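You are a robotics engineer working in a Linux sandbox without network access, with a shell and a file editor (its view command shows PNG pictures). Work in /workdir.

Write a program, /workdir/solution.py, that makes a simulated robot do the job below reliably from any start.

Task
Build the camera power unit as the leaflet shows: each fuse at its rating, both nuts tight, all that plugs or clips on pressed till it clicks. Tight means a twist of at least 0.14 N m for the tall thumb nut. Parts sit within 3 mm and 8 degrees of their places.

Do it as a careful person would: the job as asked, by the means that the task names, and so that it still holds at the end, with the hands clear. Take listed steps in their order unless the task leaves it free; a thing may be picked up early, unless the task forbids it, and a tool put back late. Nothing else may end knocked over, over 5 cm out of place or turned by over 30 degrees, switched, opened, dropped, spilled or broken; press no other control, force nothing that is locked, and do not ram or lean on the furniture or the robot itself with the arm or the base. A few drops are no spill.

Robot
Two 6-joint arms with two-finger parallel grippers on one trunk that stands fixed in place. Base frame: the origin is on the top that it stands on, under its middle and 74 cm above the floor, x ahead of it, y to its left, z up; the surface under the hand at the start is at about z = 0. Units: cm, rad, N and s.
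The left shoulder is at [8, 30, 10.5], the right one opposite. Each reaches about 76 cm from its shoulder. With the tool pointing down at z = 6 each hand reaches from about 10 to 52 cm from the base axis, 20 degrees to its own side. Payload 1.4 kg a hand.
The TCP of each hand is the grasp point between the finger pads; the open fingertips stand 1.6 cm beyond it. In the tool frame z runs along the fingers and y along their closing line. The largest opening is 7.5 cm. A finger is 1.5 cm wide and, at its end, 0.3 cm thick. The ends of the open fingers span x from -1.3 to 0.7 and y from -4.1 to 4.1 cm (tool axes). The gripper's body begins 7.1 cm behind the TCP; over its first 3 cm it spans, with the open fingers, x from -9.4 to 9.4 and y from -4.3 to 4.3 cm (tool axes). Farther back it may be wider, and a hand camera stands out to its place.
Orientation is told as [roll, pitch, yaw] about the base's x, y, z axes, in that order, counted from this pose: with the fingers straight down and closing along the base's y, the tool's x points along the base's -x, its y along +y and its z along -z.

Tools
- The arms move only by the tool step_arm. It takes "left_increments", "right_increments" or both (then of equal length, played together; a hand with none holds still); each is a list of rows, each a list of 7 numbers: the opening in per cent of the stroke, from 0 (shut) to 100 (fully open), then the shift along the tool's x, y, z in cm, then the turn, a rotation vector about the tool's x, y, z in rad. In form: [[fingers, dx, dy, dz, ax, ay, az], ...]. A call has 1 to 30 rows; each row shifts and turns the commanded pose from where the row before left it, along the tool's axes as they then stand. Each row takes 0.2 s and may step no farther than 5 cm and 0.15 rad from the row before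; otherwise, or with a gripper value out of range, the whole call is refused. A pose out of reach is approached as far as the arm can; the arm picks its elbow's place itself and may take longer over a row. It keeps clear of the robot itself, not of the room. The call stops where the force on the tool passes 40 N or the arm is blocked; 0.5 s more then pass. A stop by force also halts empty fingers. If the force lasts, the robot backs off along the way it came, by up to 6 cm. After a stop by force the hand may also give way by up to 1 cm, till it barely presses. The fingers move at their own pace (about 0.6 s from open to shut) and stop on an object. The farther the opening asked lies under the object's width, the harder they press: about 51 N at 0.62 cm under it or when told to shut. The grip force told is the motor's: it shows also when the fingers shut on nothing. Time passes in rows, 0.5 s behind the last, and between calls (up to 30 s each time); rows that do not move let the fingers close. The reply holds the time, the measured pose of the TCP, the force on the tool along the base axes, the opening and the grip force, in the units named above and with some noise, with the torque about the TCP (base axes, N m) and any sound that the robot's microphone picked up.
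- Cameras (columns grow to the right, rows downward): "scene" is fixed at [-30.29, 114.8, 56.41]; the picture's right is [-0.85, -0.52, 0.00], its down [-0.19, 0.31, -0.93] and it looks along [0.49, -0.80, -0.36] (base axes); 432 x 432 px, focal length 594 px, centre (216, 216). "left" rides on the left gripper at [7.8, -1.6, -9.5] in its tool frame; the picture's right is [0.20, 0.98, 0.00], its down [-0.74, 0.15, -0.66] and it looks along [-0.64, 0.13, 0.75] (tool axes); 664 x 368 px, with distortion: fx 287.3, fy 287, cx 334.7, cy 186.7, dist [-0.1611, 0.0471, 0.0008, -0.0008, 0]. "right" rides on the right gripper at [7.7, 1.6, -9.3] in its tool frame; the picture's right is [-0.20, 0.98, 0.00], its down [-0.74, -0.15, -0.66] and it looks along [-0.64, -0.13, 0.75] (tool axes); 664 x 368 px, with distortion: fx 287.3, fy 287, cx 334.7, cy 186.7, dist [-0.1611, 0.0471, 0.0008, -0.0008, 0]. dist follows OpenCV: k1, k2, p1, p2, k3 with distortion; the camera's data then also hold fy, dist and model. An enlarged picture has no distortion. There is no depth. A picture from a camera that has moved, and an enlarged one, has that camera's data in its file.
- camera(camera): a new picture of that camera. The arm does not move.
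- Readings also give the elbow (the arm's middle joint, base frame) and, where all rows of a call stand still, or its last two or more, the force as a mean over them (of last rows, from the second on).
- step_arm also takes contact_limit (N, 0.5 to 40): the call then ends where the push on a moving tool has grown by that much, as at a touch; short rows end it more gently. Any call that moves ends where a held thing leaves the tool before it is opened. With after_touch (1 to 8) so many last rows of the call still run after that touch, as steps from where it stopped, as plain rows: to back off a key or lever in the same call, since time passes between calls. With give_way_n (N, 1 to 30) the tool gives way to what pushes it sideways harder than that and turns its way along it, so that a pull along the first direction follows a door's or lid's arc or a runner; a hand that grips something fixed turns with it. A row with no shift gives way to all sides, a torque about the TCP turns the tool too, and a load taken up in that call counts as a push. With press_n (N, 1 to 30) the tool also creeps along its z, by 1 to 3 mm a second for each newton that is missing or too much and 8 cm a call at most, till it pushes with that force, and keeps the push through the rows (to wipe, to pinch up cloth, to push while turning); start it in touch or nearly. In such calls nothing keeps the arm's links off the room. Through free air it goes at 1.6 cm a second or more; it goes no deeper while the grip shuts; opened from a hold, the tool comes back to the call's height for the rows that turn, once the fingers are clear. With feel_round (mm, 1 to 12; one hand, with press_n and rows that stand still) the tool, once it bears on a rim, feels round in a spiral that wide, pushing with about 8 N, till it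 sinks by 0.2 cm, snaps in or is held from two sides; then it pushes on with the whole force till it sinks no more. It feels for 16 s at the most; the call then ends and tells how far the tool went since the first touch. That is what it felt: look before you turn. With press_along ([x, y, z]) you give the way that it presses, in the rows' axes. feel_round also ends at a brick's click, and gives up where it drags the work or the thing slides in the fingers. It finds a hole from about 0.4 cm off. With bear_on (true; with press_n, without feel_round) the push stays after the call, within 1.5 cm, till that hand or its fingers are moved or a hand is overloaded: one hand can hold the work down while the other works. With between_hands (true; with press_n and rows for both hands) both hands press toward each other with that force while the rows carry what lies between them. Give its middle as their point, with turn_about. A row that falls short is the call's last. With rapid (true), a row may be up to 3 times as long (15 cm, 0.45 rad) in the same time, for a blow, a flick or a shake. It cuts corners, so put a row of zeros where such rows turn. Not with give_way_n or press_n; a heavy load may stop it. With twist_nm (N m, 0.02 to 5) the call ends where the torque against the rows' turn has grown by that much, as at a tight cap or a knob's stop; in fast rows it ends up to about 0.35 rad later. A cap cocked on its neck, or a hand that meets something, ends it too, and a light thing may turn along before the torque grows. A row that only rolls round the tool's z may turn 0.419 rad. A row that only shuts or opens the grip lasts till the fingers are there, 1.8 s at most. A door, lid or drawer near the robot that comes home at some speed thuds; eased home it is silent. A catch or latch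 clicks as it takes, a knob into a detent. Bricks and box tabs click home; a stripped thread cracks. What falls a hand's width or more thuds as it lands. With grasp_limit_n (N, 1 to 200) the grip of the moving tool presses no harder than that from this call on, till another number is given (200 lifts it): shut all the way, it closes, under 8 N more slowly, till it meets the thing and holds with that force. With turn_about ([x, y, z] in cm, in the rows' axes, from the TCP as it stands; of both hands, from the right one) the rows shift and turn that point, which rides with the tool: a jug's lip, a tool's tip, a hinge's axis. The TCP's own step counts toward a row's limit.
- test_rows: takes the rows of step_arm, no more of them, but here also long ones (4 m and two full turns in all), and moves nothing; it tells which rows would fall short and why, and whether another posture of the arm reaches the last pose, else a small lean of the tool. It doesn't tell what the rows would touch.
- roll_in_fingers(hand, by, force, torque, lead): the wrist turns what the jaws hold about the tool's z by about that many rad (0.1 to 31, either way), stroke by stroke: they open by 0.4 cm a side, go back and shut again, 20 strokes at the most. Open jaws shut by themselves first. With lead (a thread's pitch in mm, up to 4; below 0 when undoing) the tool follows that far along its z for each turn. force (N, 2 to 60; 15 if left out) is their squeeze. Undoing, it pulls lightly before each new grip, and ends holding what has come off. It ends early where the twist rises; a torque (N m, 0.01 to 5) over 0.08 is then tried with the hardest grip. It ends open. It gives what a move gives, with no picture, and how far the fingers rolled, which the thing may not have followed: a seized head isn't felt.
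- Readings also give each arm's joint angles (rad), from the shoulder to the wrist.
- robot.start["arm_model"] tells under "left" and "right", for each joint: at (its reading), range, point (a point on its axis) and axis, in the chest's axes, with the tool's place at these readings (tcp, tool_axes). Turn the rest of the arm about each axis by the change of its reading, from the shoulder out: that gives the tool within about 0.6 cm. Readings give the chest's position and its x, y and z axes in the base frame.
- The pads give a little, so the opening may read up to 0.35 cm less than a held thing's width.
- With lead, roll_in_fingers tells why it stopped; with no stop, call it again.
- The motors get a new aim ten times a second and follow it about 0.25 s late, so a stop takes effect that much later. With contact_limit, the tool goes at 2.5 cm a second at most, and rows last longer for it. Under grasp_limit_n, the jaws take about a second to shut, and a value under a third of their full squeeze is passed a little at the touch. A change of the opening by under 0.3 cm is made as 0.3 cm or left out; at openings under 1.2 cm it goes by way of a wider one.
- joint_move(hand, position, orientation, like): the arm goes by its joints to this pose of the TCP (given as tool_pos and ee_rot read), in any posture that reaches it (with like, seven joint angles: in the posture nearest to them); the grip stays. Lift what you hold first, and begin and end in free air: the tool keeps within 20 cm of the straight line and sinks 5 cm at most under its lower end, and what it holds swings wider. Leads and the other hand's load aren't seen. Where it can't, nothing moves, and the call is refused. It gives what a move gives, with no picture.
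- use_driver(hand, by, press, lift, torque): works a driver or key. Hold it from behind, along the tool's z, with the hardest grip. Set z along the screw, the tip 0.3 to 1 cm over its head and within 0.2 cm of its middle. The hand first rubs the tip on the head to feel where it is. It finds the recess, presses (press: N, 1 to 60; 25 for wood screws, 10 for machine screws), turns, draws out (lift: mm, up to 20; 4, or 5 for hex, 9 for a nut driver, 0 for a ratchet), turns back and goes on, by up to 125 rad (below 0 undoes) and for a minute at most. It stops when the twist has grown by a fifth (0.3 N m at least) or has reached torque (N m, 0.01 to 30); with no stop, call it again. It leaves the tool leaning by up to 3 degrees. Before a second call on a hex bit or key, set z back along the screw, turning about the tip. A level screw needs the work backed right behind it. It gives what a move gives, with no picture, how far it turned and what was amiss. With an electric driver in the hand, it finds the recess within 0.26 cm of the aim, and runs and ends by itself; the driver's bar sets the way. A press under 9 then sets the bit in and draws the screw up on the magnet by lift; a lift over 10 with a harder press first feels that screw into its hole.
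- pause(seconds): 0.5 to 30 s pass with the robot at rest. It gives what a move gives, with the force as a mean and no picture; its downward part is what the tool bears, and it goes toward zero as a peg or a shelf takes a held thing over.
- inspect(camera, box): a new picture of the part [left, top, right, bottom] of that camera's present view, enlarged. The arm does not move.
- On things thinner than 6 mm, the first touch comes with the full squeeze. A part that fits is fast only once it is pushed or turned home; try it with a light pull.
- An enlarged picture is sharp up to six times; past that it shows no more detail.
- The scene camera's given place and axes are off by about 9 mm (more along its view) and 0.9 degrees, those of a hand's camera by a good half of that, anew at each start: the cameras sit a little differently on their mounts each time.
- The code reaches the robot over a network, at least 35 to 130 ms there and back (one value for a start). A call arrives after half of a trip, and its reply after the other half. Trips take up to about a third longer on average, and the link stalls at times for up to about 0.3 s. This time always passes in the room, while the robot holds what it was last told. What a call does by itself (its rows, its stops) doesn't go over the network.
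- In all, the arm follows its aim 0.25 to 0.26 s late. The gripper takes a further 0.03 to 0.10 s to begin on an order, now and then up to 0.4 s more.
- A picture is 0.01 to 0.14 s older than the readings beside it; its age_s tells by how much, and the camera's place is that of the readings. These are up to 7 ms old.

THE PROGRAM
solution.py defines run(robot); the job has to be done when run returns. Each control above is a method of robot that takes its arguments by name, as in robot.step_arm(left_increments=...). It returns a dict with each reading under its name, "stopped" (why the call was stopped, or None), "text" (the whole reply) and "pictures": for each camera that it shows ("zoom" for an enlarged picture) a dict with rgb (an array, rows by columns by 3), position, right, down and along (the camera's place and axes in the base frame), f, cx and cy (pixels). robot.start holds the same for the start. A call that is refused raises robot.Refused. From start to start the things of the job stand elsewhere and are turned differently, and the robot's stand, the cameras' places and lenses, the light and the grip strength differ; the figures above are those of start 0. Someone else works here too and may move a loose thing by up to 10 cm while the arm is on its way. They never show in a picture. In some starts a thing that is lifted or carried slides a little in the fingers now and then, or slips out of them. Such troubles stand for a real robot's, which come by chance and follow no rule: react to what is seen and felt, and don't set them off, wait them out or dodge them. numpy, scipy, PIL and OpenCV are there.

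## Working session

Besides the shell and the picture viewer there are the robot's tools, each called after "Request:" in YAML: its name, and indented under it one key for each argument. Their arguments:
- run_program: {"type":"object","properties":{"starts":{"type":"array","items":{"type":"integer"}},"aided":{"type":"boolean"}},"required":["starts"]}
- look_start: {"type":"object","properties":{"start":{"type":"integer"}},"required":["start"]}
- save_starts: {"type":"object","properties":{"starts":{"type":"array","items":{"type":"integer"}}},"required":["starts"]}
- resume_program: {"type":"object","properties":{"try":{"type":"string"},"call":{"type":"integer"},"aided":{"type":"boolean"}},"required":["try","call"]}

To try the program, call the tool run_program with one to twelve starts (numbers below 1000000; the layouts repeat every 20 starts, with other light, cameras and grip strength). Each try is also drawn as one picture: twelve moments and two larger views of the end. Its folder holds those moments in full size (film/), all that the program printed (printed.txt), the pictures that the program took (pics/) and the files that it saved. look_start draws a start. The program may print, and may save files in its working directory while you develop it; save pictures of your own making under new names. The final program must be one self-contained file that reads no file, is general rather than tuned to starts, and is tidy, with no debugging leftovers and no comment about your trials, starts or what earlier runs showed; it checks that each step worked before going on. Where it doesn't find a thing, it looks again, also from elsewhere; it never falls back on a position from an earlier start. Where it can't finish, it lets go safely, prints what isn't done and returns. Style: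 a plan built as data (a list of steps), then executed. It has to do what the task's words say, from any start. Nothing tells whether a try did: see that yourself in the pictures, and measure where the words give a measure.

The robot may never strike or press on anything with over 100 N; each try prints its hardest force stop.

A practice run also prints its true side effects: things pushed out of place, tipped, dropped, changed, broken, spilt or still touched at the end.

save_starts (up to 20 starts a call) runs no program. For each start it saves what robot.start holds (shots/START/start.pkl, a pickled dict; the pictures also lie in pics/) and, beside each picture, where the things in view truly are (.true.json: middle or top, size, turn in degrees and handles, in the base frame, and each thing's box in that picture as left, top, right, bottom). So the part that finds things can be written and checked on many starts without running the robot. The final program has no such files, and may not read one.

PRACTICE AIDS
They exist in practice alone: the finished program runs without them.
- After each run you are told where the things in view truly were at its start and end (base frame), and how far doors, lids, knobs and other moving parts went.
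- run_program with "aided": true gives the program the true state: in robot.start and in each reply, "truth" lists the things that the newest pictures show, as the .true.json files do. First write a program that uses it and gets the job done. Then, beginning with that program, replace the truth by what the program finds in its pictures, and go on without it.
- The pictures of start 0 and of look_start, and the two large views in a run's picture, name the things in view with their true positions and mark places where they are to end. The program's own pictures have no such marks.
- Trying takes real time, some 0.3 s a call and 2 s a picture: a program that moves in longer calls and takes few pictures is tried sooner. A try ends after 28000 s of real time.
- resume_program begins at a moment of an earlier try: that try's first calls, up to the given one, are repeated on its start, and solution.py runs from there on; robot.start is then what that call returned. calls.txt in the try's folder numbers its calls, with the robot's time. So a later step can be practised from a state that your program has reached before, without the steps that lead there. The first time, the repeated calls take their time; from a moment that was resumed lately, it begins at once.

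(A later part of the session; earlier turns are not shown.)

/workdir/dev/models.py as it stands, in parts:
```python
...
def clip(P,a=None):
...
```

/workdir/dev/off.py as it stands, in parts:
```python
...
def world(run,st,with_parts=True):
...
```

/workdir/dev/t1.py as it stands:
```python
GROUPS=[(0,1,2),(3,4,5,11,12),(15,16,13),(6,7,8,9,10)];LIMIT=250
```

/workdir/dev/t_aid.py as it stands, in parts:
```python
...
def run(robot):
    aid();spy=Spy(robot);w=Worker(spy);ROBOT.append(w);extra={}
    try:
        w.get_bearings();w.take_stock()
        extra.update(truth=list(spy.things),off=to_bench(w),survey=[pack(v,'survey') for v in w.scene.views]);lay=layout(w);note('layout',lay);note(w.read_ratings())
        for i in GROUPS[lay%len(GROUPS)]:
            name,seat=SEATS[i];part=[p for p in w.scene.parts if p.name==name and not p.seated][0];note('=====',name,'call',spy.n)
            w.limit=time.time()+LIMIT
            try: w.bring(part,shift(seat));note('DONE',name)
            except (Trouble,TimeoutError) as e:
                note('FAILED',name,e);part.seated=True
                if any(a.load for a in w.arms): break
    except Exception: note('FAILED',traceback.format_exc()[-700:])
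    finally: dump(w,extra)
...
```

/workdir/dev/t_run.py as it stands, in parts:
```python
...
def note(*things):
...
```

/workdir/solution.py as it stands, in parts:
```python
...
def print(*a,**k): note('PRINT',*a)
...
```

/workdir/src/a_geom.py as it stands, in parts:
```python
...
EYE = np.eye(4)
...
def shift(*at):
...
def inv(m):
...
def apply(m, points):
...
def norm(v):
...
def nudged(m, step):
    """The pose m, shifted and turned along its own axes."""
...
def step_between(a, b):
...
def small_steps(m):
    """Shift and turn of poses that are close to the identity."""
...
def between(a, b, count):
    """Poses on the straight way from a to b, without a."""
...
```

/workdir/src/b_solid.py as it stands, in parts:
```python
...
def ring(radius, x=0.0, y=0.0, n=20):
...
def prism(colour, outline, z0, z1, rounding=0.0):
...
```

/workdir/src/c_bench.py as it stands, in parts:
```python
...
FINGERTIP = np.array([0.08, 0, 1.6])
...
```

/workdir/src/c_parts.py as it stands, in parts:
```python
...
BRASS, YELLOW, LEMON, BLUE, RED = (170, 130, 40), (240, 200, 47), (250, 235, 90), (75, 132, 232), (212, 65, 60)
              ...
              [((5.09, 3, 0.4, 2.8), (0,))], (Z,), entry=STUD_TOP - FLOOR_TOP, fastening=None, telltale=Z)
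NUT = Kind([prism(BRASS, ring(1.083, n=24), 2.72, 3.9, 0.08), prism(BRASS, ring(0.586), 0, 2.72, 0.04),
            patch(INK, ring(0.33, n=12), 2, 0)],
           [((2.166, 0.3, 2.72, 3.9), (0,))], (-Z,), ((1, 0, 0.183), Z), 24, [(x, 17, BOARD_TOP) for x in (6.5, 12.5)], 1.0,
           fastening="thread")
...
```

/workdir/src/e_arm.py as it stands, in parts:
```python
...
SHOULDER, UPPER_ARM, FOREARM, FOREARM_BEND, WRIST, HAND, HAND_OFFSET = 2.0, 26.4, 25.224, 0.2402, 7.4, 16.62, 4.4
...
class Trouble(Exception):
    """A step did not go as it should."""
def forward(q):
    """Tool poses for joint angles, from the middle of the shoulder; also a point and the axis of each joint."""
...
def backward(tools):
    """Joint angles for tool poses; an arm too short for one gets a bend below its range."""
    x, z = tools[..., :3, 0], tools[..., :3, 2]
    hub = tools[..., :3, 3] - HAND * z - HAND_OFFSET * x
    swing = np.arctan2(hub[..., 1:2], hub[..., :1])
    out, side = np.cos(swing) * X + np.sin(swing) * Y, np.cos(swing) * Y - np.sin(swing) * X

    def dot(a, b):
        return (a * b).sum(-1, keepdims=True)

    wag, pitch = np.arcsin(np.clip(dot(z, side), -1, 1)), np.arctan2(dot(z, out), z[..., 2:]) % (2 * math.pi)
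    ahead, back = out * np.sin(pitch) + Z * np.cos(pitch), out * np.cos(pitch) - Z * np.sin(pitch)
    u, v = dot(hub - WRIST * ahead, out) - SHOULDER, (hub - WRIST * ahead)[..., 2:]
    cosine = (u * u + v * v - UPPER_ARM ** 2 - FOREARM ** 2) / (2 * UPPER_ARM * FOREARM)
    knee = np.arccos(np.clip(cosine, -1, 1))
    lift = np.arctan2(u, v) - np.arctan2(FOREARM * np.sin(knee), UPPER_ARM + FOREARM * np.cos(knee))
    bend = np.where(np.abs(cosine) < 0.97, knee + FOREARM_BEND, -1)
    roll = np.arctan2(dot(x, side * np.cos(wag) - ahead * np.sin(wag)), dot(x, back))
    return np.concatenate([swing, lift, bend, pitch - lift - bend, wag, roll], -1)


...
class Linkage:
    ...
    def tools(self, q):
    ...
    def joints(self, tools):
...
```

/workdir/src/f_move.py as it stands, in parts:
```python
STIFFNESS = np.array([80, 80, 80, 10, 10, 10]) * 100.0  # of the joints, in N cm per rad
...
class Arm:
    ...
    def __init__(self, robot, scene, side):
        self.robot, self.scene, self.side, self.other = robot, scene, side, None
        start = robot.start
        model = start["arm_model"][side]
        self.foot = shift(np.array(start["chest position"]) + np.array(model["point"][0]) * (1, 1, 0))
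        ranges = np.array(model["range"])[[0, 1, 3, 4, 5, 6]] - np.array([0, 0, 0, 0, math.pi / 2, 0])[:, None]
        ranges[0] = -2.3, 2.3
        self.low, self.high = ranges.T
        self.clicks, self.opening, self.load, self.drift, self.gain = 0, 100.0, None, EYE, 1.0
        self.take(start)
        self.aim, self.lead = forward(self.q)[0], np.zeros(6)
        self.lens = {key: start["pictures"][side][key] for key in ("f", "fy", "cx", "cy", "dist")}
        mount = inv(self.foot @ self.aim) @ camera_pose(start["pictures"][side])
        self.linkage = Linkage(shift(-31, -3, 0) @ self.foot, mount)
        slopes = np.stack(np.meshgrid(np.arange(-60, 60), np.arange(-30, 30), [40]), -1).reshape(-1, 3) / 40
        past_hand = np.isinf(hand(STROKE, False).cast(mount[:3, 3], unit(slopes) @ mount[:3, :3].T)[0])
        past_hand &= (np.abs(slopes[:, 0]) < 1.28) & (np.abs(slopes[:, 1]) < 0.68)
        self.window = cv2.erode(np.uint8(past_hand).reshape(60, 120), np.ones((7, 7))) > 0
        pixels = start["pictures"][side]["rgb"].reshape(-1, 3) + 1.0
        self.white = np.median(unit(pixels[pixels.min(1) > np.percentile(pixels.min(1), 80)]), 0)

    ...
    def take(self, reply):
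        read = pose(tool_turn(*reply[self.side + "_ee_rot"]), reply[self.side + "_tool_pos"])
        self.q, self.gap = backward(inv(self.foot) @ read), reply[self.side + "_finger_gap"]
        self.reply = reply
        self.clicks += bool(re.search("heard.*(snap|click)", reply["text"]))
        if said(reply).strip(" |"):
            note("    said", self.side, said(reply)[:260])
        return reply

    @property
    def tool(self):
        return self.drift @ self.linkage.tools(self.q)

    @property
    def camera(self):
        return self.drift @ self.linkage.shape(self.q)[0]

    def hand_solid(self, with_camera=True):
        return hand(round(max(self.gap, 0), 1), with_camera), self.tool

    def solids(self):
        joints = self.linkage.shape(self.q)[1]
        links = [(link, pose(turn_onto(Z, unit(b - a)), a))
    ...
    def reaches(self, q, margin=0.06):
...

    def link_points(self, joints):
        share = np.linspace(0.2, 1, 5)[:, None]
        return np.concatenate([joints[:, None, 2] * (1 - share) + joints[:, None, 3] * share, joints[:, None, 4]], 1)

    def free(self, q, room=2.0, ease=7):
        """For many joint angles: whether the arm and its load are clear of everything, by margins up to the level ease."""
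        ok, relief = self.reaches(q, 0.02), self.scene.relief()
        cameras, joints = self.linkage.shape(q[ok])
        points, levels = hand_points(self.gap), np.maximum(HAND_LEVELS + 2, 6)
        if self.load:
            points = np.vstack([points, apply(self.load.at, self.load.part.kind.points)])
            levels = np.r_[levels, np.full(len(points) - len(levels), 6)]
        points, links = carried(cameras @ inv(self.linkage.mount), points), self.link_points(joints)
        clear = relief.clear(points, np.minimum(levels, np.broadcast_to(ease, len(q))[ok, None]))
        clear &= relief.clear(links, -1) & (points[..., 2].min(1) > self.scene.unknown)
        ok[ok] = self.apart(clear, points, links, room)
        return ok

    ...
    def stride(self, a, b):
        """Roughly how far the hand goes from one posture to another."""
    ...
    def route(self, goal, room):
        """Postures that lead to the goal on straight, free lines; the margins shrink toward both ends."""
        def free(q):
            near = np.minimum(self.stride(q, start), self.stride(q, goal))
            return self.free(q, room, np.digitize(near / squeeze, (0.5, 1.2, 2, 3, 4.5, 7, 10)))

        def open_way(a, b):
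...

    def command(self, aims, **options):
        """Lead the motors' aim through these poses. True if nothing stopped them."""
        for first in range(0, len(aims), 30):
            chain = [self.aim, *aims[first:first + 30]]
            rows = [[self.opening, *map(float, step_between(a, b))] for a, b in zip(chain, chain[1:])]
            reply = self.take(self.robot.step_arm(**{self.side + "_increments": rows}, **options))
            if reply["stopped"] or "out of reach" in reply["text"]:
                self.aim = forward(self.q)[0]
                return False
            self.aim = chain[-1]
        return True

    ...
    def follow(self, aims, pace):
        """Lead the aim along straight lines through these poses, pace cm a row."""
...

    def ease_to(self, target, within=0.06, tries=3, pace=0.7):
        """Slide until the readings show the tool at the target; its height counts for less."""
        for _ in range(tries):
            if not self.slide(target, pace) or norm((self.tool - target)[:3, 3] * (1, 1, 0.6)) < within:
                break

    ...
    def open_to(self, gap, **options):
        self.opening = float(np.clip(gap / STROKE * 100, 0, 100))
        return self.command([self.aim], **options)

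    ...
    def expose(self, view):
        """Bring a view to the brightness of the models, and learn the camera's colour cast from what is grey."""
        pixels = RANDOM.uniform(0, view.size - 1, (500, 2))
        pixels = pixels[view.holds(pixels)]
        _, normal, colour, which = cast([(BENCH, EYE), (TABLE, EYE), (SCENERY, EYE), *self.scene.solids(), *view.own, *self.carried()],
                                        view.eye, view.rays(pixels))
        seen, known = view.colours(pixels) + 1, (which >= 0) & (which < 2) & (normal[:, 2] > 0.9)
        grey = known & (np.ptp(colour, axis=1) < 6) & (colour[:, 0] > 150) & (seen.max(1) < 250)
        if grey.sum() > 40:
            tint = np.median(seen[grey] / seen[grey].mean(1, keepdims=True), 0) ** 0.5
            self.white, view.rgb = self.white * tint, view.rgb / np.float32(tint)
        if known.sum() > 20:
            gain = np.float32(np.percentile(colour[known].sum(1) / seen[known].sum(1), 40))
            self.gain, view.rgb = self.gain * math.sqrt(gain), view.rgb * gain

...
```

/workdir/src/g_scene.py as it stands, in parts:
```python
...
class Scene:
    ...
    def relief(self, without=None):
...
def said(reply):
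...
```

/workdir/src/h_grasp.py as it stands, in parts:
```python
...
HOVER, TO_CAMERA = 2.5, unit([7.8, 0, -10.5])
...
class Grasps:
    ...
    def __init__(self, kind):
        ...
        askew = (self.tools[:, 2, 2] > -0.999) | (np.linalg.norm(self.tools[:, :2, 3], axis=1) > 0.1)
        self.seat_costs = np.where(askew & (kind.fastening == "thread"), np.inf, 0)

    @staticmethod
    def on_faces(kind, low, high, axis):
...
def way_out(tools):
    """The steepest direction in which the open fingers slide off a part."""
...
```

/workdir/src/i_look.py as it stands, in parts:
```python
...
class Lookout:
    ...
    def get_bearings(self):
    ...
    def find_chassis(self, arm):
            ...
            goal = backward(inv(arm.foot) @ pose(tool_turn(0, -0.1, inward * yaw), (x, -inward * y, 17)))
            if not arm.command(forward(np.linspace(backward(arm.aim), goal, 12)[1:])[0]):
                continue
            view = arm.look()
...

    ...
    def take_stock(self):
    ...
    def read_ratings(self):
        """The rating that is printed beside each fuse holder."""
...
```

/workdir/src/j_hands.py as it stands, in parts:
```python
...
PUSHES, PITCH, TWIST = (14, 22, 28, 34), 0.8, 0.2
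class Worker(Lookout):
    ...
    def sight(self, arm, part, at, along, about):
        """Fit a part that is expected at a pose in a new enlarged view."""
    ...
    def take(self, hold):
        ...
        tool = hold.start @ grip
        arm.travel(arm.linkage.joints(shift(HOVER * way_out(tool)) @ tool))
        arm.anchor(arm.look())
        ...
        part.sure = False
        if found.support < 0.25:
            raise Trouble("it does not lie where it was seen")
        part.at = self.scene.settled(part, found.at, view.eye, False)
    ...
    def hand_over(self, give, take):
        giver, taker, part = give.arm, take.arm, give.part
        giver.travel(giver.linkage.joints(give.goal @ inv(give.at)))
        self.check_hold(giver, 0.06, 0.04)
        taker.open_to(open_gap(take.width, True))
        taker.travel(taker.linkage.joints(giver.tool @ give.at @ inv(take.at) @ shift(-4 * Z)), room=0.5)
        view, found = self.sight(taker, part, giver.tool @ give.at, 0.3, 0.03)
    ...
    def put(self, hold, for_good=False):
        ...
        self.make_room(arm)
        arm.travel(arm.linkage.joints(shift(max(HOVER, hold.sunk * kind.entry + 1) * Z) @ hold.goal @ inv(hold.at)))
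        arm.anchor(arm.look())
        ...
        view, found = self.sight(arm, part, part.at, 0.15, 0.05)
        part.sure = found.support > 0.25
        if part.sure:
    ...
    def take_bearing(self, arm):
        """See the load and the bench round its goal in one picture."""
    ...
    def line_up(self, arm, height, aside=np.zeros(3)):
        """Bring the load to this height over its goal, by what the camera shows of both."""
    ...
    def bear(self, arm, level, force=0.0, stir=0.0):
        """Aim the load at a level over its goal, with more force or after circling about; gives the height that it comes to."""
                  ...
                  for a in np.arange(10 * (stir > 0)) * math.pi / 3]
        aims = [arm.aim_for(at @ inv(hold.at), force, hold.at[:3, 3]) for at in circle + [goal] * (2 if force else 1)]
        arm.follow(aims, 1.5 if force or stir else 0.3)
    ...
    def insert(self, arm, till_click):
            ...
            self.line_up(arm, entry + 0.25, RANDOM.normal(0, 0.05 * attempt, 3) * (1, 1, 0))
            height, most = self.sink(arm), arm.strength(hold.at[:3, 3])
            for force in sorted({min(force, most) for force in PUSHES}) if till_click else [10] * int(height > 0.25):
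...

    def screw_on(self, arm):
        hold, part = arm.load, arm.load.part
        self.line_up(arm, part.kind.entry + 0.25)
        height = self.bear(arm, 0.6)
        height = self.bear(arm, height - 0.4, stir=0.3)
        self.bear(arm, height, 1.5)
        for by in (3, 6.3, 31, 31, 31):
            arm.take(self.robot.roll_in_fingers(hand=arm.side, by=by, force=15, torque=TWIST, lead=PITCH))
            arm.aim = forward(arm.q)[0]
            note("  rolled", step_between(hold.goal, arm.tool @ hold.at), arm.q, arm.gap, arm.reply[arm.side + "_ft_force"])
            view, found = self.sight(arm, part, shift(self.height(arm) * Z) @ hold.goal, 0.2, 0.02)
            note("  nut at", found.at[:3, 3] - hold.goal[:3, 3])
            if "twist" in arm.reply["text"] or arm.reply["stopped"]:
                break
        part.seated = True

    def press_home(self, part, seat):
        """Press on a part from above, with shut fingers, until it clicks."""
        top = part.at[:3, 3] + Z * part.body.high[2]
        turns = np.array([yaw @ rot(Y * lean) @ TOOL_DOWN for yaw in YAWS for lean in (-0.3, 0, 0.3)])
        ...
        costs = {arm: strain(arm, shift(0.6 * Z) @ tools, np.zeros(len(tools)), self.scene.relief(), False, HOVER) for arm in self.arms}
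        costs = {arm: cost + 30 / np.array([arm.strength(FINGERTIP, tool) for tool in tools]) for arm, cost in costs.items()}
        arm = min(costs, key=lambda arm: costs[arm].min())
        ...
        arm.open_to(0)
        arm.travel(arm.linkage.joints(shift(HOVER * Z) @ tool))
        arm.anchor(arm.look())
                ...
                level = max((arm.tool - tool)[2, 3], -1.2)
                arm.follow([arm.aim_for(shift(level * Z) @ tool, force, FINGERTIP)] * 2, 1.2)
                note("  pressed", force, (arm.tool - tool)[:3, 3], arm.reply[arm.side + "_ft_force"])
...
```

View /workdir/v/a.png

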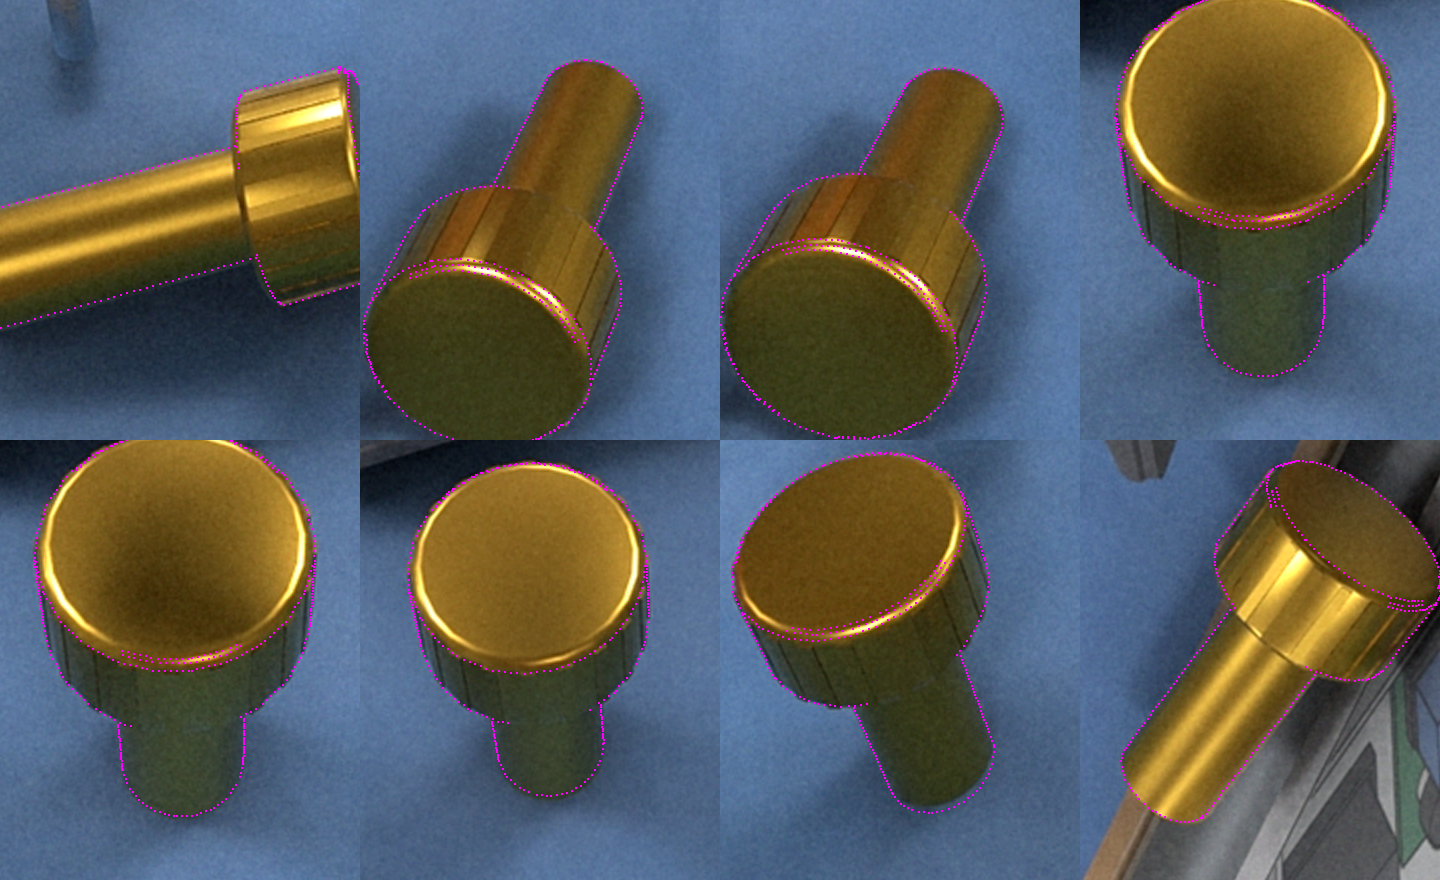

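```bash
cd /workdir; python3 - <<'EOF'
def sub(p,*pairs):
    s=open(p).read()
    for a,b in zip(pairs[::2],pairs[1::2]):
        assert s.count(a)==1,(p,a,s.count(a))
        s=s.replace(a,b)
    open(p,'w').write(s)
open('dev/ed.py','w').write('''def sub(p,*pairs):
    p='/workdir/'+(p if '/' in p else 'src/'+p);s=open(p).read()
    for a,b in zip(pairs[::2],pairs[1::2]):
        assert s.count(a)==1,(p,a,s.count(a))
        s=s.replace(a,b)
    open(p,'w').write(s)
def span(p,a,b,new):
    """replace from a up to (not including) b"""
    p='/workdir/'+(p if '/' in p else 'src/'+p);s=open(p).read()
    assert s.count(a)==1,(p,a,s.count(a))
    i=s.index(a);j=s.index(b,i+1) if b else len(s)
    open(p,'w').write(s[:i]+new+s[j:])
''')
EOF
cd dev; python3 - <<'EOF'
from ed import *
sub('c_parts.py','prism(BRASS, ring(1.083, n=24), 2.72, 3.9, 0.08), prism(BRASS, ring(0.586), 0, 2.72, 0.04)','prism(BRASS, ring(1.118, n=24), 2.78, 3.9, 0.06), prism(BRASS, ring(0.582), 0, 2.78, 0.04)',
 '[((2.166, 0.3, 2.72, 3.9), (0,))]','[((2.2, 0.3, 2.75, 3.9), (0,))]','((1, 0, 0.183), Z)','((1, 0, 0.193), Z)')
sub('e_arm.py','''    bend = np.where(np.abs(cosine) < 0.97, knee + FOREARM_BEND, -1)
''','''    bend = knee + FOREARM_BEND
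''','an arm too short for one gets a bend below its range.','an arm that is too short for one is stretched out straight.')
sub('f_move.py','ranges[0] = -2.3, 2.3','ranges[0], ranges[2, 0] = (-2.3, 2.3), FOREARM_BEND + 0.2',
'''    def hand_solid(''','''    @property
    def point(self):
        """The point that matters, in the tool's frame: the foot of the load, or else the fingertips."""
        return self.load.at[:3, 3] if self.load else FINGERTIP

    def hand_solid(''',
'''    def link_points(''','''    def posture(self, tool, margin=0.03):
        """Joint angles for a tool pose; where a joint's range ends, the tool leans about its point instead."""
        q = self.linkage.joints(tool)
        for _ in range(0 if self.reaches(q, margin) else 4):
            near = self.linkage.tools(np.clip(q, self.low + margin, self.high - margin))
            q = self.linkage.joints(shift(apply(tool, self.point) - apply(near, self.point)) @ near)
        return np.clip(q, self.low + margin, self.high - margin)

    def link_points(''',
'def free(self, q, room=2.0, ease=7):','def free(self, q, room=2.0, ease=7, headroom=1.0):',
'''        clear = relief.clear(points, np.minimum(levels, np.broadcast_to(ease, len(q))[ok, None]))
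''','''        points[..., 2] -= np.broadcast_to(headroom, len(q))[ok, None]
        clear = relief.clear(points, np.minimum(levels, np.broadcast_to(ease, len(q))[ok, None]))
        points[..., 2] += np.broadcast_to(headroom, len(q))[ok, None]
''',
'''            near = np.minimum(self.stride(q, start), self.stride(q, goal))
            return self.free(q, room, np.digitize(near / squeeze, (0.5, 1.2, 2, 3, 4.5, 7, 10)))
''','''            near = np.minimum(self.stride(q, start), self.stride(q, goal)) / squeeze
            return self.free(q, room, np.digitize(near, (0.5, 1.2, 2, 3, 4.5, 7, 10)), np.clip(near / 4 - 0.5, 0, 2 / squeeze))
''')
span('f_move.py','    def command(','    def ease_to(','''    def follow(self, aims, pace=4.9, **options):
        """Lead the motors' aim along straight lines through these poses, pace cm a row. True if nothing stopped it."""
        chain = [self.aim]
        for aim in aims:
            step = step_between(chain[-1], aim)
            chain += list(between(chain[-1], aim, int(max(norm(step[:3]) / pace, norm(step[3:]) / min(0.08 + pace / 50, 0.148))) + 1))
        rows = [[self.opening, *map(float, step_between(a, b))] for a, b in zip(chain, chain[1:])]
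        for first in range(0, len(rows), 30):
            reply = self.take(self.robot.step_arm(**{self.side + "_increments": rows[first:first + 30]}, **options))
            if reply["stopped"] or "out of reach" in reply["text"]:
                self.aim = forward(self.q)[0]
                return False
        self.aim = chain[-1]
        return True

    def travel(self, goal, room=2.0):
        """Go through free air to these joint angles."""
        postures, here = [], backward(self.aim)
        for via in self.route(goal, room):
            fine = forward(np.linspace(here, via, 12))[0]
            most = np.abs(small_steps(np.linalg.inv(fine[:-1]) @ fine[1:])).max(0) * 11
            count = int(max(norm(most[:3]) / 4.2, norm(most[3:]) / 0.135, np.abs(via - here).max() / 0.15)) + 1
            shares = np.r_[np.arange(1, count), count - np.array([0.4, 0.1, 0])] / count
            postures += list(here + (via - here) * shares[:, None])
            here = via
        self.drift = EYE
        if not self.follow(forward(np.array(postures))[0]):
            raise Trouble(f"the {self.side} arm was stopped on its way: {self.reply['stopped']}")
        self.aim = nudged(self.aim, 0.2 * step_between(self.aim, forward(self.q)[0]))
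        self.lead = backward(self.aim) - self.q
        self.lead -= np.clip(0.7 * self.lead, -0.005, 0.005)

    def travel_to(self, tool, room=2.0):
        goal = self.posture(tool)
        miss = step_between(tool, self.linkage.tools(goal))
        if norm(miss[:3]) > 1.5 or norm(miss[3:]) > 0.2:
            raise Trouble(f"the {self.side} arm does not reach there")
        self.travel(goal, room)

    def give(self, q):
        """How far each joint gives for a newton with which the tool's point presses down."""
        read, points, axes = forward(q)
        return np.cross(axes, apply(read, self.point) - points) @ -Z / STIFFNESS

    def strength(self, tool=None):
        """The most force with which the tool's point can press down."""
        q = self.q if tool is None else self.linkage.joints(tool)
        give = self.give(q)
        room = np.clip(np.where(give > 0, self.high - q, q - self.low), 0.02, 0.36)
        return float((room / (np.abs(give) + 1e-9)).min())

    def aim_for(self, tool, force=0.0):
        """The motors' aim that holds the tool at a pose while its point presses down with a force."""
        q = self.posture(inv(self.drift) @ tool)
        return forward(np.clip(q + self.lead + force * self.give(q), self.low + 0.004, self.high - 0.004))[0]

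    def slide(self, target, pace=1.5):
        """Move the tool straight through free air, and learn by how much it trails its aim."""
        moved = self.follow([self.aim_for(target)], pace)
        self.lead += np.clip(0.7 * (backward(self.aim) - self.q - self.lead), -0.012, 0.012)
        return moved

''')
sub('f_move.py','norm((self.tool - target)[:3, 3] * (1, 1, 0.6)) < within','norm((apply(self.tool, self.point) - apply(target, self.point)) * (1, 1, 0.6)) < within',
'return self.command([self.aim], **options)','return self.follow([self.aim], **options)',
'''        if grey.sum() > 40:
            tint = np.median(seen[grey] / seen[grey].mean(1, keepdims=True), 0) ** 0.5
''','''        if grey.sum() > 40 and view.f < 1.05 * self.lens["f"]:
            tint = np.clip(np.median(seen[grey] / seen[grey].mean(1, keepdims=True), 0) ** 0.5, 0.96, 1.04)
''')
sub('i_look.py','arm.command(forward(','arm.follow(forward(')
sub('h_grasp.py','''        self.seat_costs = np.where(askew & (kind.fastening == "thread"), np.inf, 0)
''','''        self.seat_costs = np.where(askew & (kind.fastening == "thread"), np.inf, 0)
        self.costs += 8 * np.maximum(self.tools[:, 2, :3] @ TO_CAMERA - 0.85, 0) * (kind.fastening == "thread")
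''')
s=open('../src/j_hands.py').read()
import re
s=s.replace('arm.travel(arm.linkage.joints(shift(HOVER * way_out(tool)) @ tool))','arm.travel_to(shift(HOVER * way_out(tool)) @ tool)')
s=s.replace('giver.travel(giver.linkage.joints(give.goal @ inv(give.at)))','giver.travel_to(give.goal @ inv(give.at))')
s=s.replace('taker.travel(taker.linkage.joints(giver.tool @ give.at @ inv(take.at) @ shift(-4 * Z)), room=0.5)','taker.travel_to(giver.tool @ give.at @ inv(take.at) @ shift(-4 * Z), room=0.5)')
s=s.replace('arm.travel(arm.linkage.joints(shift(max(HOVER, hold.sunk * kind.entry + 1) * Z) @ hold.goal @ inv(hold.at)))','arm.travel_to(shift(max(HOVER, hold.sunk * kind.entry + 1) * Z) @ hold.goal @ inv(hold.at))')
s=s.replace('arm.travel(arm.linkage.joints(shift(HOVER * Z) @ tool))','arm.travel_to(shift(HOVER * Z) @ tool)')
s=s.replace('force, hold.at[:3, 3])','force)').replace('arm.strength(hold.at[:3, 3])','arm.strength()').replace('arm.strength(FINGERTIP, tool)','arm.strength(tool)').replace('force, FINGERTIP)','force)')
s=s.replace('if found.support < 0.25:\n            raise Trouble("it does not lie','if found.support < 0.16:\n            raise Trouble("it does not lie').replace('part.sure = found.support > 0.25','part.sure = found.support > 0.2')
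open('../src/j_hands.py','w').write(s)
span('j_hands.py','    def screw_on(','    def press_home(','''    def screw_on(self, arm):
        hold, part = arm.load, arm.load.part
        self.line_up(arm, part.kind.entry + 0.25)
        height = self.bear(arm, 0.6)
        height = self.bear(arm, height - 0.4, stir=0.25)
        self.bear(arm, height, 1.5)
        self.take_bearing(arm)
        note("  stands", step_between(hold.goal, arm.tool @ hold.at), arm.q)
        for by in ROLLS:
            arm.take(self.robot.roll_in_fingers(hand=arm.side, by=by, force=15, torque=TWIST, lead=PITCH))
            arm.aim = forward(arm.q)[0]
            note("  rolled", by, step_between(hold.goal, arm.tool @ hold.at), arm.q, arm.gap, arm.reply[arm.side + "_ft_force"], arm.reply[arm.side + "_ft_torque"])
            view, found = self.sight(arm, part, shift(self.height(arm) * Z) @ hold.goal, 0.25, 0.02)
            note("  nut at", found.at[:3, 3] - hold.goal[:3, 3])
            if "tight" in arm.reply["text"] or arm.reply["stopped"]:
                break
        part.seated = True

''')
sub('f_move.py','said(reply)[:260]','said(reply)[:500]')
sub('dev/t_aid.py','w.get_bearings();w.take_stock()','w.get_bearings();w.take_stock();extra.update(stock=[p.at for p in w.scene.parts])',";note(w.read_ratings())","")
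open('t1.py','w').write('GROUPS=[(0,1,2)];LIMIT=250;ROLLS=(3, 6.3, 15, 31, 31, 31)\n')
EOF
python3 t3.py >/dev/null; cd ..; python3 dev/build.py dev/t_run.py dev/t_aid.py dev/t1.py; python3 dev/poses.py | grep "thumb nut"
```

```text
tall thumb nut 40 0:(49,22)t80h2.9 0:(43,25)t0h3.9 1:(47,12)t80h2.9 1:(43,15)t0h3.9 2:(44,10)t80h2.9 2:(38,20)t0h3.9 3:(49,15)t0h3.9 3:(42,16)t80h2.9 4:(50,6)t80h2.9 4:(39,18)t80h2.9 5:(43,8)t80h3.7 5:(40,18)t80h3.3 6:(50,14)t80h3.3 6:(45,16)t80h3.7 7:(49,20)t0h3.9 7:(42,22)t80h2.9 8:(48,2)t80h2.9 8:(46,16)t80h2.9 9:(50,22)t80h2.9 9:(41,23)t80h2.9 10:(44,15)t0h3.9 10:(35,17)t80h2.9 11:(44,15)t0h3.9 11:(38,15)t0h3.9 12:(39,20)t0h3.9 12:(33,20)t0h3.9 13:(49,15)t0h3.9 13:(38,16)t80h2.9 14:(43,18)t80h2.9 14:(38,20)t0h3.9 15:(50,9)t80h2.9 15:(43,15)t0h3.9 16:(49,15)t0h3.9 16:(43,15)t0h3.9 17:(45,7)t80h2.9 17:(40,22)t80h2.9 18:(50,12)t80h2.9 18:(42,15)t80h2.9 19:(48,18)t80h2.9 19:(43,15)t0h3.9
```

```bash
cd /workdir; cat dev/t1.py; grep -n "def follow\|def posture\|def travel_to\|ROLLS" solution.py; python3 -c "import ast;ast.parse(open('solution.py').read());print('ok')"
```

```text
GROUPS=[(0,1,2)];LIMIT=250;ROLLS=(3, 6.3, 15, 31, 31, 31)
1052:    def posture(self, tool, margin=0.03):
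1120:    def follow(self, aims, pace=4.9, **options):
1152:    def travel_to(self, tool, room=2.0):
2117:        for by in ROLLS:
2247:GROUPS=[(0,1,2)];LIMIT=250;ROLLS=(3, 6.3, 15, 31, 31, 31)
ok
```

Request:
run_program:
  starts: [12,11,16,14]
  aided: true

```text
start 12: the program ran to its end; ended at 510 s after 168 calls; force stops 0; side effects: none; picture: runs/019_start12/film.png
truly, at the start (base frame, cm): supply module middle [43.6, 32.2, 2.2], turned -164.0 degrees; standby block battery middle [32.6, -16.8, 3.5], turned 174.0 degrees; purple blade fuse middle [20.2, 26.1, 2.1], turned -82.0 degrees; terminal block middle [23.4, 25.3, 1.5], turned 158.0 degrees; red blade fuse middle [23.0, 36.8, 1.2], turned -104.0 degrees; terminal block middle [10.5, 16.0, 0.6], turned 4.0 degrees; terminal block middle [17.2, 22.1, 1.5], turned 38.0 degrees; terminal block middle [37.6, -3.9, 1.5], turned -175.0 degrees; fuse guard middle [21.1, -34.7, 1.5], turned 93.0 degrees; round buzzer middle [34.6, -32.4, 1.9], turned -170.0 degrees; tamper contact middle [27.9, -31.7, 1.5], turned -96.0 degrees; tall thumb nut middle [39.0, 20.0, 2.9], turned -90.0 degrees; tall thumb nut middle [33.0, 20.0, 2.9], turned -90.0 degrees; battery clip middle [38.8, -27.5, 2.1], turned 33.0 degrees; orange t-shirt middle [36.1, 51.9, 4.6], its own corners (two of the hem, then the upper outer ends) [[40.5, 61.8, 0.2], [38.5, 58.5, 0.1], [32.1, 61.5, 3.0], [33.6, 61.6, 0.4]], the middle of its top edge [33.9, 46.0, 7.8], 12% lying open; power unit leaflet middle [53.3, 3.0, 13.3], turned -90.0 degrees
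truly, at the end (base frame, cm): supply module middle [31.2, 8.8, 2.9], turned -90.0 degrees; standby block battery middle [32.6, -16.8, 3.5], turned 174.0 degrees; purple blade fuse middle [20.2, 26.1, 2.1], turned -82.0 degrees; terminal block middle [23.4, 25.3, 1.5], turned 157.0 degrees; red blade fuse middle [23.1, 36.8, 1.2], turned -104.0 degrees; terminal block middle [10.5, 16.0, 0.6], turned 4.0 degrees; terminal block middle [17.2, 22.1, 1.5], turned 38.0 degrees; fuse guard middle [21.1, -34.8, 1.5], turned 92.0 degrees; plug-in relay middle [21.2, -16.5, 2.0], turned -84.0 degrees; round buzzer middle [34.6, -32.4, 1.9], turned -170.0 degrees; tamper contact middle [27.9, -31.7, 1.5], turned -96.0 degrees; tall thumb nut middle [32.3, 3.6, 4.2], turned -137.0 degrees; battery clip middle [38.8, -27.5, 2.1], turned 33.0 degrees; blue job board middle [29.0, 3.0, 1.1], turned -90.0 degrees; power unit chassis middle [26.5, 3.0, 2.1], turned -90.0 degrees; power unit leaflet middle [53.3, 3.0, 13.3], turned -90.0 degrees
[ 158  174] DONE supply module
[ 309  372] DONE thumb nut
[ 510  651] FAILED thumb nut limit

start 11: the program ran to its end; ended at 267 s after 147 calls; force stops 0; side effects: none; picture: runs/019_start11/film.png
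truly, at the start (base frame, cm): supply module middle [36.2, 24.2, 2.3], turned 71.0 degrees; standby block battery middle [40.5, -22.0, 3.5], turned -90.0 degrees; terminal block middle [20.8, 23.2, 1.5], turned -114.0 degrees; terminal block middle [13.3, 8.2, 0.6], turned 59.0 degrees; terminal block middle [14.5, 16.4, 0.6], turned -39.0 degrees; terminal block middle [43.7, 8.6, 1.5], turned -174.0 degrees; fuse guard middle [23.3, -38.2, 1.6], turned 88.0 degrees; plug-in relay middle [26.9, -21.2, 2.0], turned -104.0 degrees; round buzzer middle [34.1, -41.2, 1.0], turned 15.0 degrees; tamper contact middle [35.5, -34.9, 1.5], turned -154.0 degrees; tall thumb nut middle [44.0, 15.0, 2.9], turned -90.0 degrees; tall thumb nut middle [38.0, 15.0, 2.9], turned -90.0 degrees; battery clip middle [47.2, -31.9, 1.9], turned 6.0 degrees; orange t-shirt middle [41.1, 46.9, 4.6], its own corners (two of the hem, then the upper outer ends) [[45.5, 56.8, 0.2], [43.5, 53.5, 0.1], [37.1, 56.5, 3.0], [38.6, 56.6, 0.4]], the middle of its top edge [38.9, 41.0, 7.8], 12% lying open; blue job board middle [34.0, -2.0, 1.1], turned -90.0 degrees; power unit chassis middle [31.5, -2.0, 2.1], turned -90.0 degrees
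truly, at the end (base frame, cm): supply module middle [36.1, 3.6, 2.9], turned -91.0 degrees; standby block battery middle [40.5, -22.0, 3.5], turned -90.0 degrees; purple blade fuse middle [28.9, 27.5, 1.2], turned -7.0 degrees; terminal block middle [20.8, 23.2, 1.5], turned -114.0 degrees; red blade fuse middle [29.8, 34.7, 0.9], turned -150.0 degrees; terminal block middle [13.3, 8.2, 0.6], turned 59.0 degrees; grey blade fuse middle [31.9, 13.8, 1.2], turned -98.0 degrees; terminal block middle [14.5, 16.4, 0.6], turned -39.0 degrees; orange blade fuse middle [29.1, 29.8, 1.2], turned 175.0 degrees; terminal block middle [43.7, 8.6, 1.5], turned -174.0 degrees; fuse guard middle [23.3, -38.2, 1.6], turned 88.0 degrees; plug-in relay middle [26.9, -21.2, 2.0], turned -104.0 degrees; round buzzer middle [34.1, -41.2, 1.0], turned 15.0 degrees; tamper contact middle [35.5, -34.9, 1.5], turned -154.0 degrees; tall thumb nut middle [37.3, -1.4, 4.2], turned -152.0 degrees; tall thumb nut middle [37.3, 8.8, 4.2], turned 61.0 degrees
[ 133  144] DONE supply module
[ 218  251] DONE thumb nut
[ 266  329] DONE thumb nut

start 16: the program ran to its end; ended at 204 s after 125 calls; force stops 0; side effects: none; picture: runs/019_start16/film.png
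truly, at the start (base frame, cm): supply module middle [51.8, 27.4, 2.3], turned 75.0 degrees; standby block battery middle [45.5, -22.0, 3.5], turned -90.0 degrees; terminal block middle [26.4, 15.8, 1.5], turned -142.0 degrees; red blade fuse middle [36.0, 30.0, 1.9], turned -90.0 degrees; terminal block middle [22.5, 0.9, 0.6], turned -161.0 degrees; terminal block middle [32.8, 33.0, 1.5], turned 117.0 degrees; orange blade fuse middle [33.9, 27.2, 1.2], turned 5.0 degrees; terminal block middle [41.1, 18.6, 1.5], turned 163.0 degrees; fuse guard middle [29.0, -27.5, 2.4], turned -90.0 degrees; plug-in relay middle [48.5, -14.4, 2.0], turned -11.0 degrees; round buzzer middle [25.7, -33.0, 1.9], turned 71.0 degrees; tamper contact middle [33.7, -41.3, 0.6], turned -172.0 degrees; tall thumb nut middle [49.0, 15.0, 2.9], turned -90.0 degrees; tall thumb nut middle [43.0, 15.0, 2.9], turned -90.0 degrees; battery clip middle [49.4, -33.8, 2.1], turned -14.0 degrees; orange t-shirt middle [46.1, 46.9, 4.6], its own corners (two of the hem, then the upper outer ends) [[50.5, 56.8, 0.2], [48.5, 53.5, 0.1], [42.1, 56.5, 3.0], [43.6, 56.6, 0.4]], the middle of its top edge [43.9, 41.0, 7.8], 12% lying open
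truly, at the end (base frame, cm): supply module middle [41.0, 3.8, 2.9], turned -90.0 degrees; standby block battery middle [45.5, -22.0, 3.5], turned -90.0 degrees; purple blade fuse middle [26.1, 22.8, 1.2], turned -64.0 degrees; terminal block middle [26.4, 15.8, 1.5], turned -142.0 degrees; terminal block middle [22.5, 0.9, 0.6], turned -161.0 degrees; grey blade fuse middle [32.1, 18.6, 1.2], turned -178.0 degrees; terminal block middle [32.8, 33.0, 1.5], turned 117.0 degrees; terminal block middle [41.1, 18.6, 1.5], turned 163.0 degrees; fuse guard middle [29.0, -27.5, 2.4], turned -90.0 degrees; plug-in relay middle [48.5, -14.4, 2.0], turned -11.0 degrees; round buzzer middle [25.7, -33.0, 1.9], turned 71.0 degrees; tamper contact middle [33.7, -41.3, 0.6], turned -172.0 degrees; tall thumb nut middle [49.0, 15.0, 2.9], turned -90.0 degrees; tall thumb nut middle [42.3, 8.8, 4.2], turned 63.0 degrees; battery clip middle [49.4, -33.8, 2.1], turned -14.0 degrees; power unit chassis middle [36.5, -2.0, 2.1], turned -90.0 degrees
[ 137  145] DONE supply module
[ 202  243] DONE thumb nut
[ 204  353] FAILED thumb nut the thumb nut could not be brought to its place

start 14: the program ran to its end; ended at 210 s after 114 calls; force stops 0; side effects: none; picture: runs/019_start14/film.png
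truly, at the start (base frame, cm): supply module middle [41.5, 30.0, 2.3], turned -90.0 degrees; standby block battery middle [40.5, -17.0, 3.5], turned -90.0 degrees; purple blade fuse middle [28.0, 28.0, 1.2], turned -143.0 degrees; red blade fuse middle [31.0, 35.0, 1.9], turned -90.0 degrees; terminal block middle [5.5, 14.7, 0.6], turned 174.0 degrees; grey blade fuse middle [28.1, 24.0, 1.2], turned 136.0 degrees; terminal block middle [21.0, 20.8, 1.5], turned 87.0 degrees; orange blade fuse middle [31.0, 30.5, 1.9], turned -90.0 degrees; terminal block middle [44.7, 12.5, 1.5], turned -2.0 degrees; fuse guard middle [25.5, -20.9, 1.6], turned 100.0 degrees; plug-in relay middle [42.7, 0.4, 2.0], turned 7.0 degrees; round buzzer middle [39.3, -32.3, 1.9], turned 26.0 degrees; tamper contact middle [35.7, -25.7, 1.5], turned -81.0 degrees; tall thumb nut middle [42.8, 18.1, 1.8], turned 171.0 degrees; tall thumb nut middle [38.0, 20.0, 2.9], turned -90.0 degrees; battery clip middle [46.5, -32.7, 1.7], turned 73.0 degrees
truly, at the end (base frame, cm): supply module middle [36.1, 8.7, 2.9], turned -90.0 degrees; standby block battery middle [42.1, -14.4, 3.5], turned -88.0 degrees; purple blade fuse middle [28.0, 28.0, 1.2], turned -143.0 degrees; red blade fuse middle [31.0, 35.0, 1.9], turned -90.0 degrees; terminal block middle [5.5, 14.7, 0.6], turned 174.0 degrees; grey blade fuse middle [28.1, 24.0, 1.2], turned 135.0 degrees; terminal block middle [21.0, 20.8, 1.5], turned 87.0 degrees; orange blade fuse middle [31.0, 30.5, 1.9], turned -90.0 degrees; terminal block middle [44.7, 12.5, 1.5], turned -3.0 degrees; fuse guard middle [25.5, -20.9, 1.6], turned 100.0 degrees; plug-in relay middle [42.7, 0.4, 2.0], turned 7.0 degrees; tall thumb nut middle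 [42.7, 17.6, 1.8], turned -120.0 degrees; tall thumb nut middle [37.3, 13.8, 4.2], turned 61.0 degrees; battery clip middle [46.5, -32.7, 1.7], turned 73.0 degrees; power unit chassis middle [31.5, 3.0, 2.1], turned -90.0 degrees; blue job board middle [34.0, 3.0, 1.1], turned -90.0 degrees
[ 141  151] DONE supply module
[ 206  252] DONE thumb nut
[ 210  337] FAILED thumb nut the thumb nut could not be brought to its place
```

```bash
cd /workdir; sed -n '/===== thumb nut/,$p' runs/019_start11/log.txt | grep -v "anchor\|in hand" | cut -c1-600 | head -42; echo; sed -n '/===== thumb nut/,$p' runs/019_start12/log.txt | grep "PRINT\|said\|nut at\|stands" | cut -c1-330 | head -40
```

```text
[ 133 144] ===== thumb nut call 87
[ 136 148] examine thumb nut [(1.72), (1.31), (0.99)] [(1.55), (1.11), (0.67)] 0.44 0.0
[ 136 152] plan thumb nut ((2.83), ['left'])
[ 145 159] sight thumb nut 0.44 288 [ 0.1 0.07 -0.17] [-0.05 0. -0.06]
[ 148 161] at part [-0.01 -0.02 0.11 -0. 0. -0. ] [-1.7, 0.0, 1.2]
[ 149 163] gripped 2.04 2.2 59.0
[ 155 173] line up 0.57 443 [-0.01 0.01 -0.02] miss [0.18 0.02 2.03] [-0. -0. 0.]
[ 156 175] line up 0.59 388 [ 0.05 -0. -0.02] miss [-0.08 0.03 1.45] [-0. 0. -0.]
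[ 158 178] bear 0.6 0 0.0 -> [ 0. 0.03 0.61 0. 0.01 -0. ] [0.6, -0.4, 1.0]
[ 160 184] bear 0.21 0 0.25 -> [ 0.02 -0.07 0.39 -0. 0. -0.01] [-3.4, 3.5, 0.3]
[ 161 186] bear 0.39 2 0.0 -> [ 0.04 -0.09 0.38 -0. 0. -0.01] [-2.3, 3.0, 1.2]
[ 161 186] stands [-0.02 -0. 0.47 0.02 0.01 -0.01] [-0.54 0.52 1.39 1.2 0.02 -0.77]
[ 214 245] said left stopped: the force on the tool changed by as much as was asked; the commanded pose is now the measured one | fingers rolled: 2.635 | strokes: 3
[ 214 245] rolled 3 [-0.09 0.05 3.99 0.1 -0.12 -3.03] [-0.74 0.33 1.54 1.27 0.04 2.05] 7.5 [-0.4, 0.6, 0.0] [-0.06, -0.02, -0.01]
[ 214 246] sight thumb nut 0.11 340 [ 0.43 -0.1 -0.32] [-0.01 -0.01 -0. ]
[ 214 246] nut at [ 0.45 -0.11 3.67]
[ 216 248] sight thumb nut 0.12 356 [ 0.22 -0.35 -0.16] [-0.02 0.02 0.01]
[ 216 248] left at [-0.51 0.11 3.88 0.07 -0.08 -3.02] seated True
[ 218 251] examine thumb nut [(1.53), (1.14), (1.04)] [(1.37), (1.01), (0.91)] 0.36 0.0
[ 218 251] DONE thumb nut
[ 218 251] ===== thumb nut call 119
[ 221 254] examine thumb nut [(1.01), (0.79), (0.48)] [(1.1), (0.8), (0.5)] 0.3 0.0
[ 221 265] plan thumb nut ((6.22), ['left'])
[ 236 276] sight thumb nut 0.42 284 [ 0.03 -0.01 -0.19] [-0.04 0.01 -0.07]
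[ 238 278] at part [ 0. -0.04 -0.08 0. 0. 0. ] [7.2, -3.0, 2.2]
[ 239 279] gripped 2.04 2.2 58.8
[ 245 290] line up 0.37 580 [-0.02 0.01 0. ] miss [0.07 0.23 1.78] [ 0. 0. -0.]
[ 246 292] line up 0.39 549 [-0.04 -0.01 0.13] miss [-0. 0.08 1.27] [-0. -0. -0.01]
[ 247 294] bear 0.6 0 0.0 -> [-0.02 0.07 0.6 0. 0. -0. ] [4.1, -2.3, 1.2]
[ 250 300] bear 0.2 0 0.25 -> [-0.06 -0.13 0.19 -0.01 0. -0. ] [-0.1, 1.0, -0.1]
[ 251 302] bear 0.19 2 0.0 -> [-0.06 -0.15 0.17 -0.01 0. -0. ] [0.6, -0.6, 2.1]
[ 251 303] stands [-0.05 -0.09 0.24 0.02 0.02 -0. ] [-0.72 0.67 1.15 1.33 0.03 -1.74]
[ 263 323] said left fingers rolled: 0.89 | strokes: 2 | stopped: the arm has no room for the strokes
[ 263 323] rolled 3 [-0.22 -0.21 0.27 0.04 -0.06 -1.27] [-0.76 0.95 0.66 1.53 0.02 -0.51] 2.12 [2.9, -1.8, 0.9] [0.04, 0.11, 0.05]
[ 263 324] sight thumb nut 0.37 287 [ 0.22 -0.03 0.03] [-0. 0.02 0. ]
[ 263 324] nut at [ 0.19 -0.03 0.3 ]
[ 266 329] sight thumb nut 0.39 374 [-0.19 0.04 -0.01] [-0.04 -0.03 0.03]
[ 266 329] left at [-0.13 -0.09 0.3 0.02 -0.01 -1.24] seated True
[ 266 329] DONE thumb nut

[ 184 215] stands [ 0.03 -0.04 0.4 0.02 0.01 -0. ] [-0.62 0.31 1.71 1.16 0.01 0.63]
[ 252 292] said left fingers rolled: 1.1 | strokes: 4
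[ 252 293] nut at [0.05 0.03 0.36]
[ 305 364] said left fingers rolled: 0.0 | strokes: 0 | stopped: the grip shut on nothing
[ 305 365] nut at [0.16 0.07 0.38]
[ 332 406] stands [ 0.02 -0.05 0.43 0. -0. 0. ] [-0.85 0.56 1.34 1.29 0.01 0.67]
[ 402 494] said left fingers rolled: 1.1 | strokes: 4
[ 402 494] nut at [0.15 0.12 0.36]
[ 481 598] said left fingers rolled: 0.052 | strokes: 3
[ 481 599] nut at [0.16 0.13 0.36]
[ 508 646] said left fingers rolled: 0.0 | strokes: 0 | stopped: the grip shut on nothing
[ 508 647] nut at [0.15 0.08 0.31]
```

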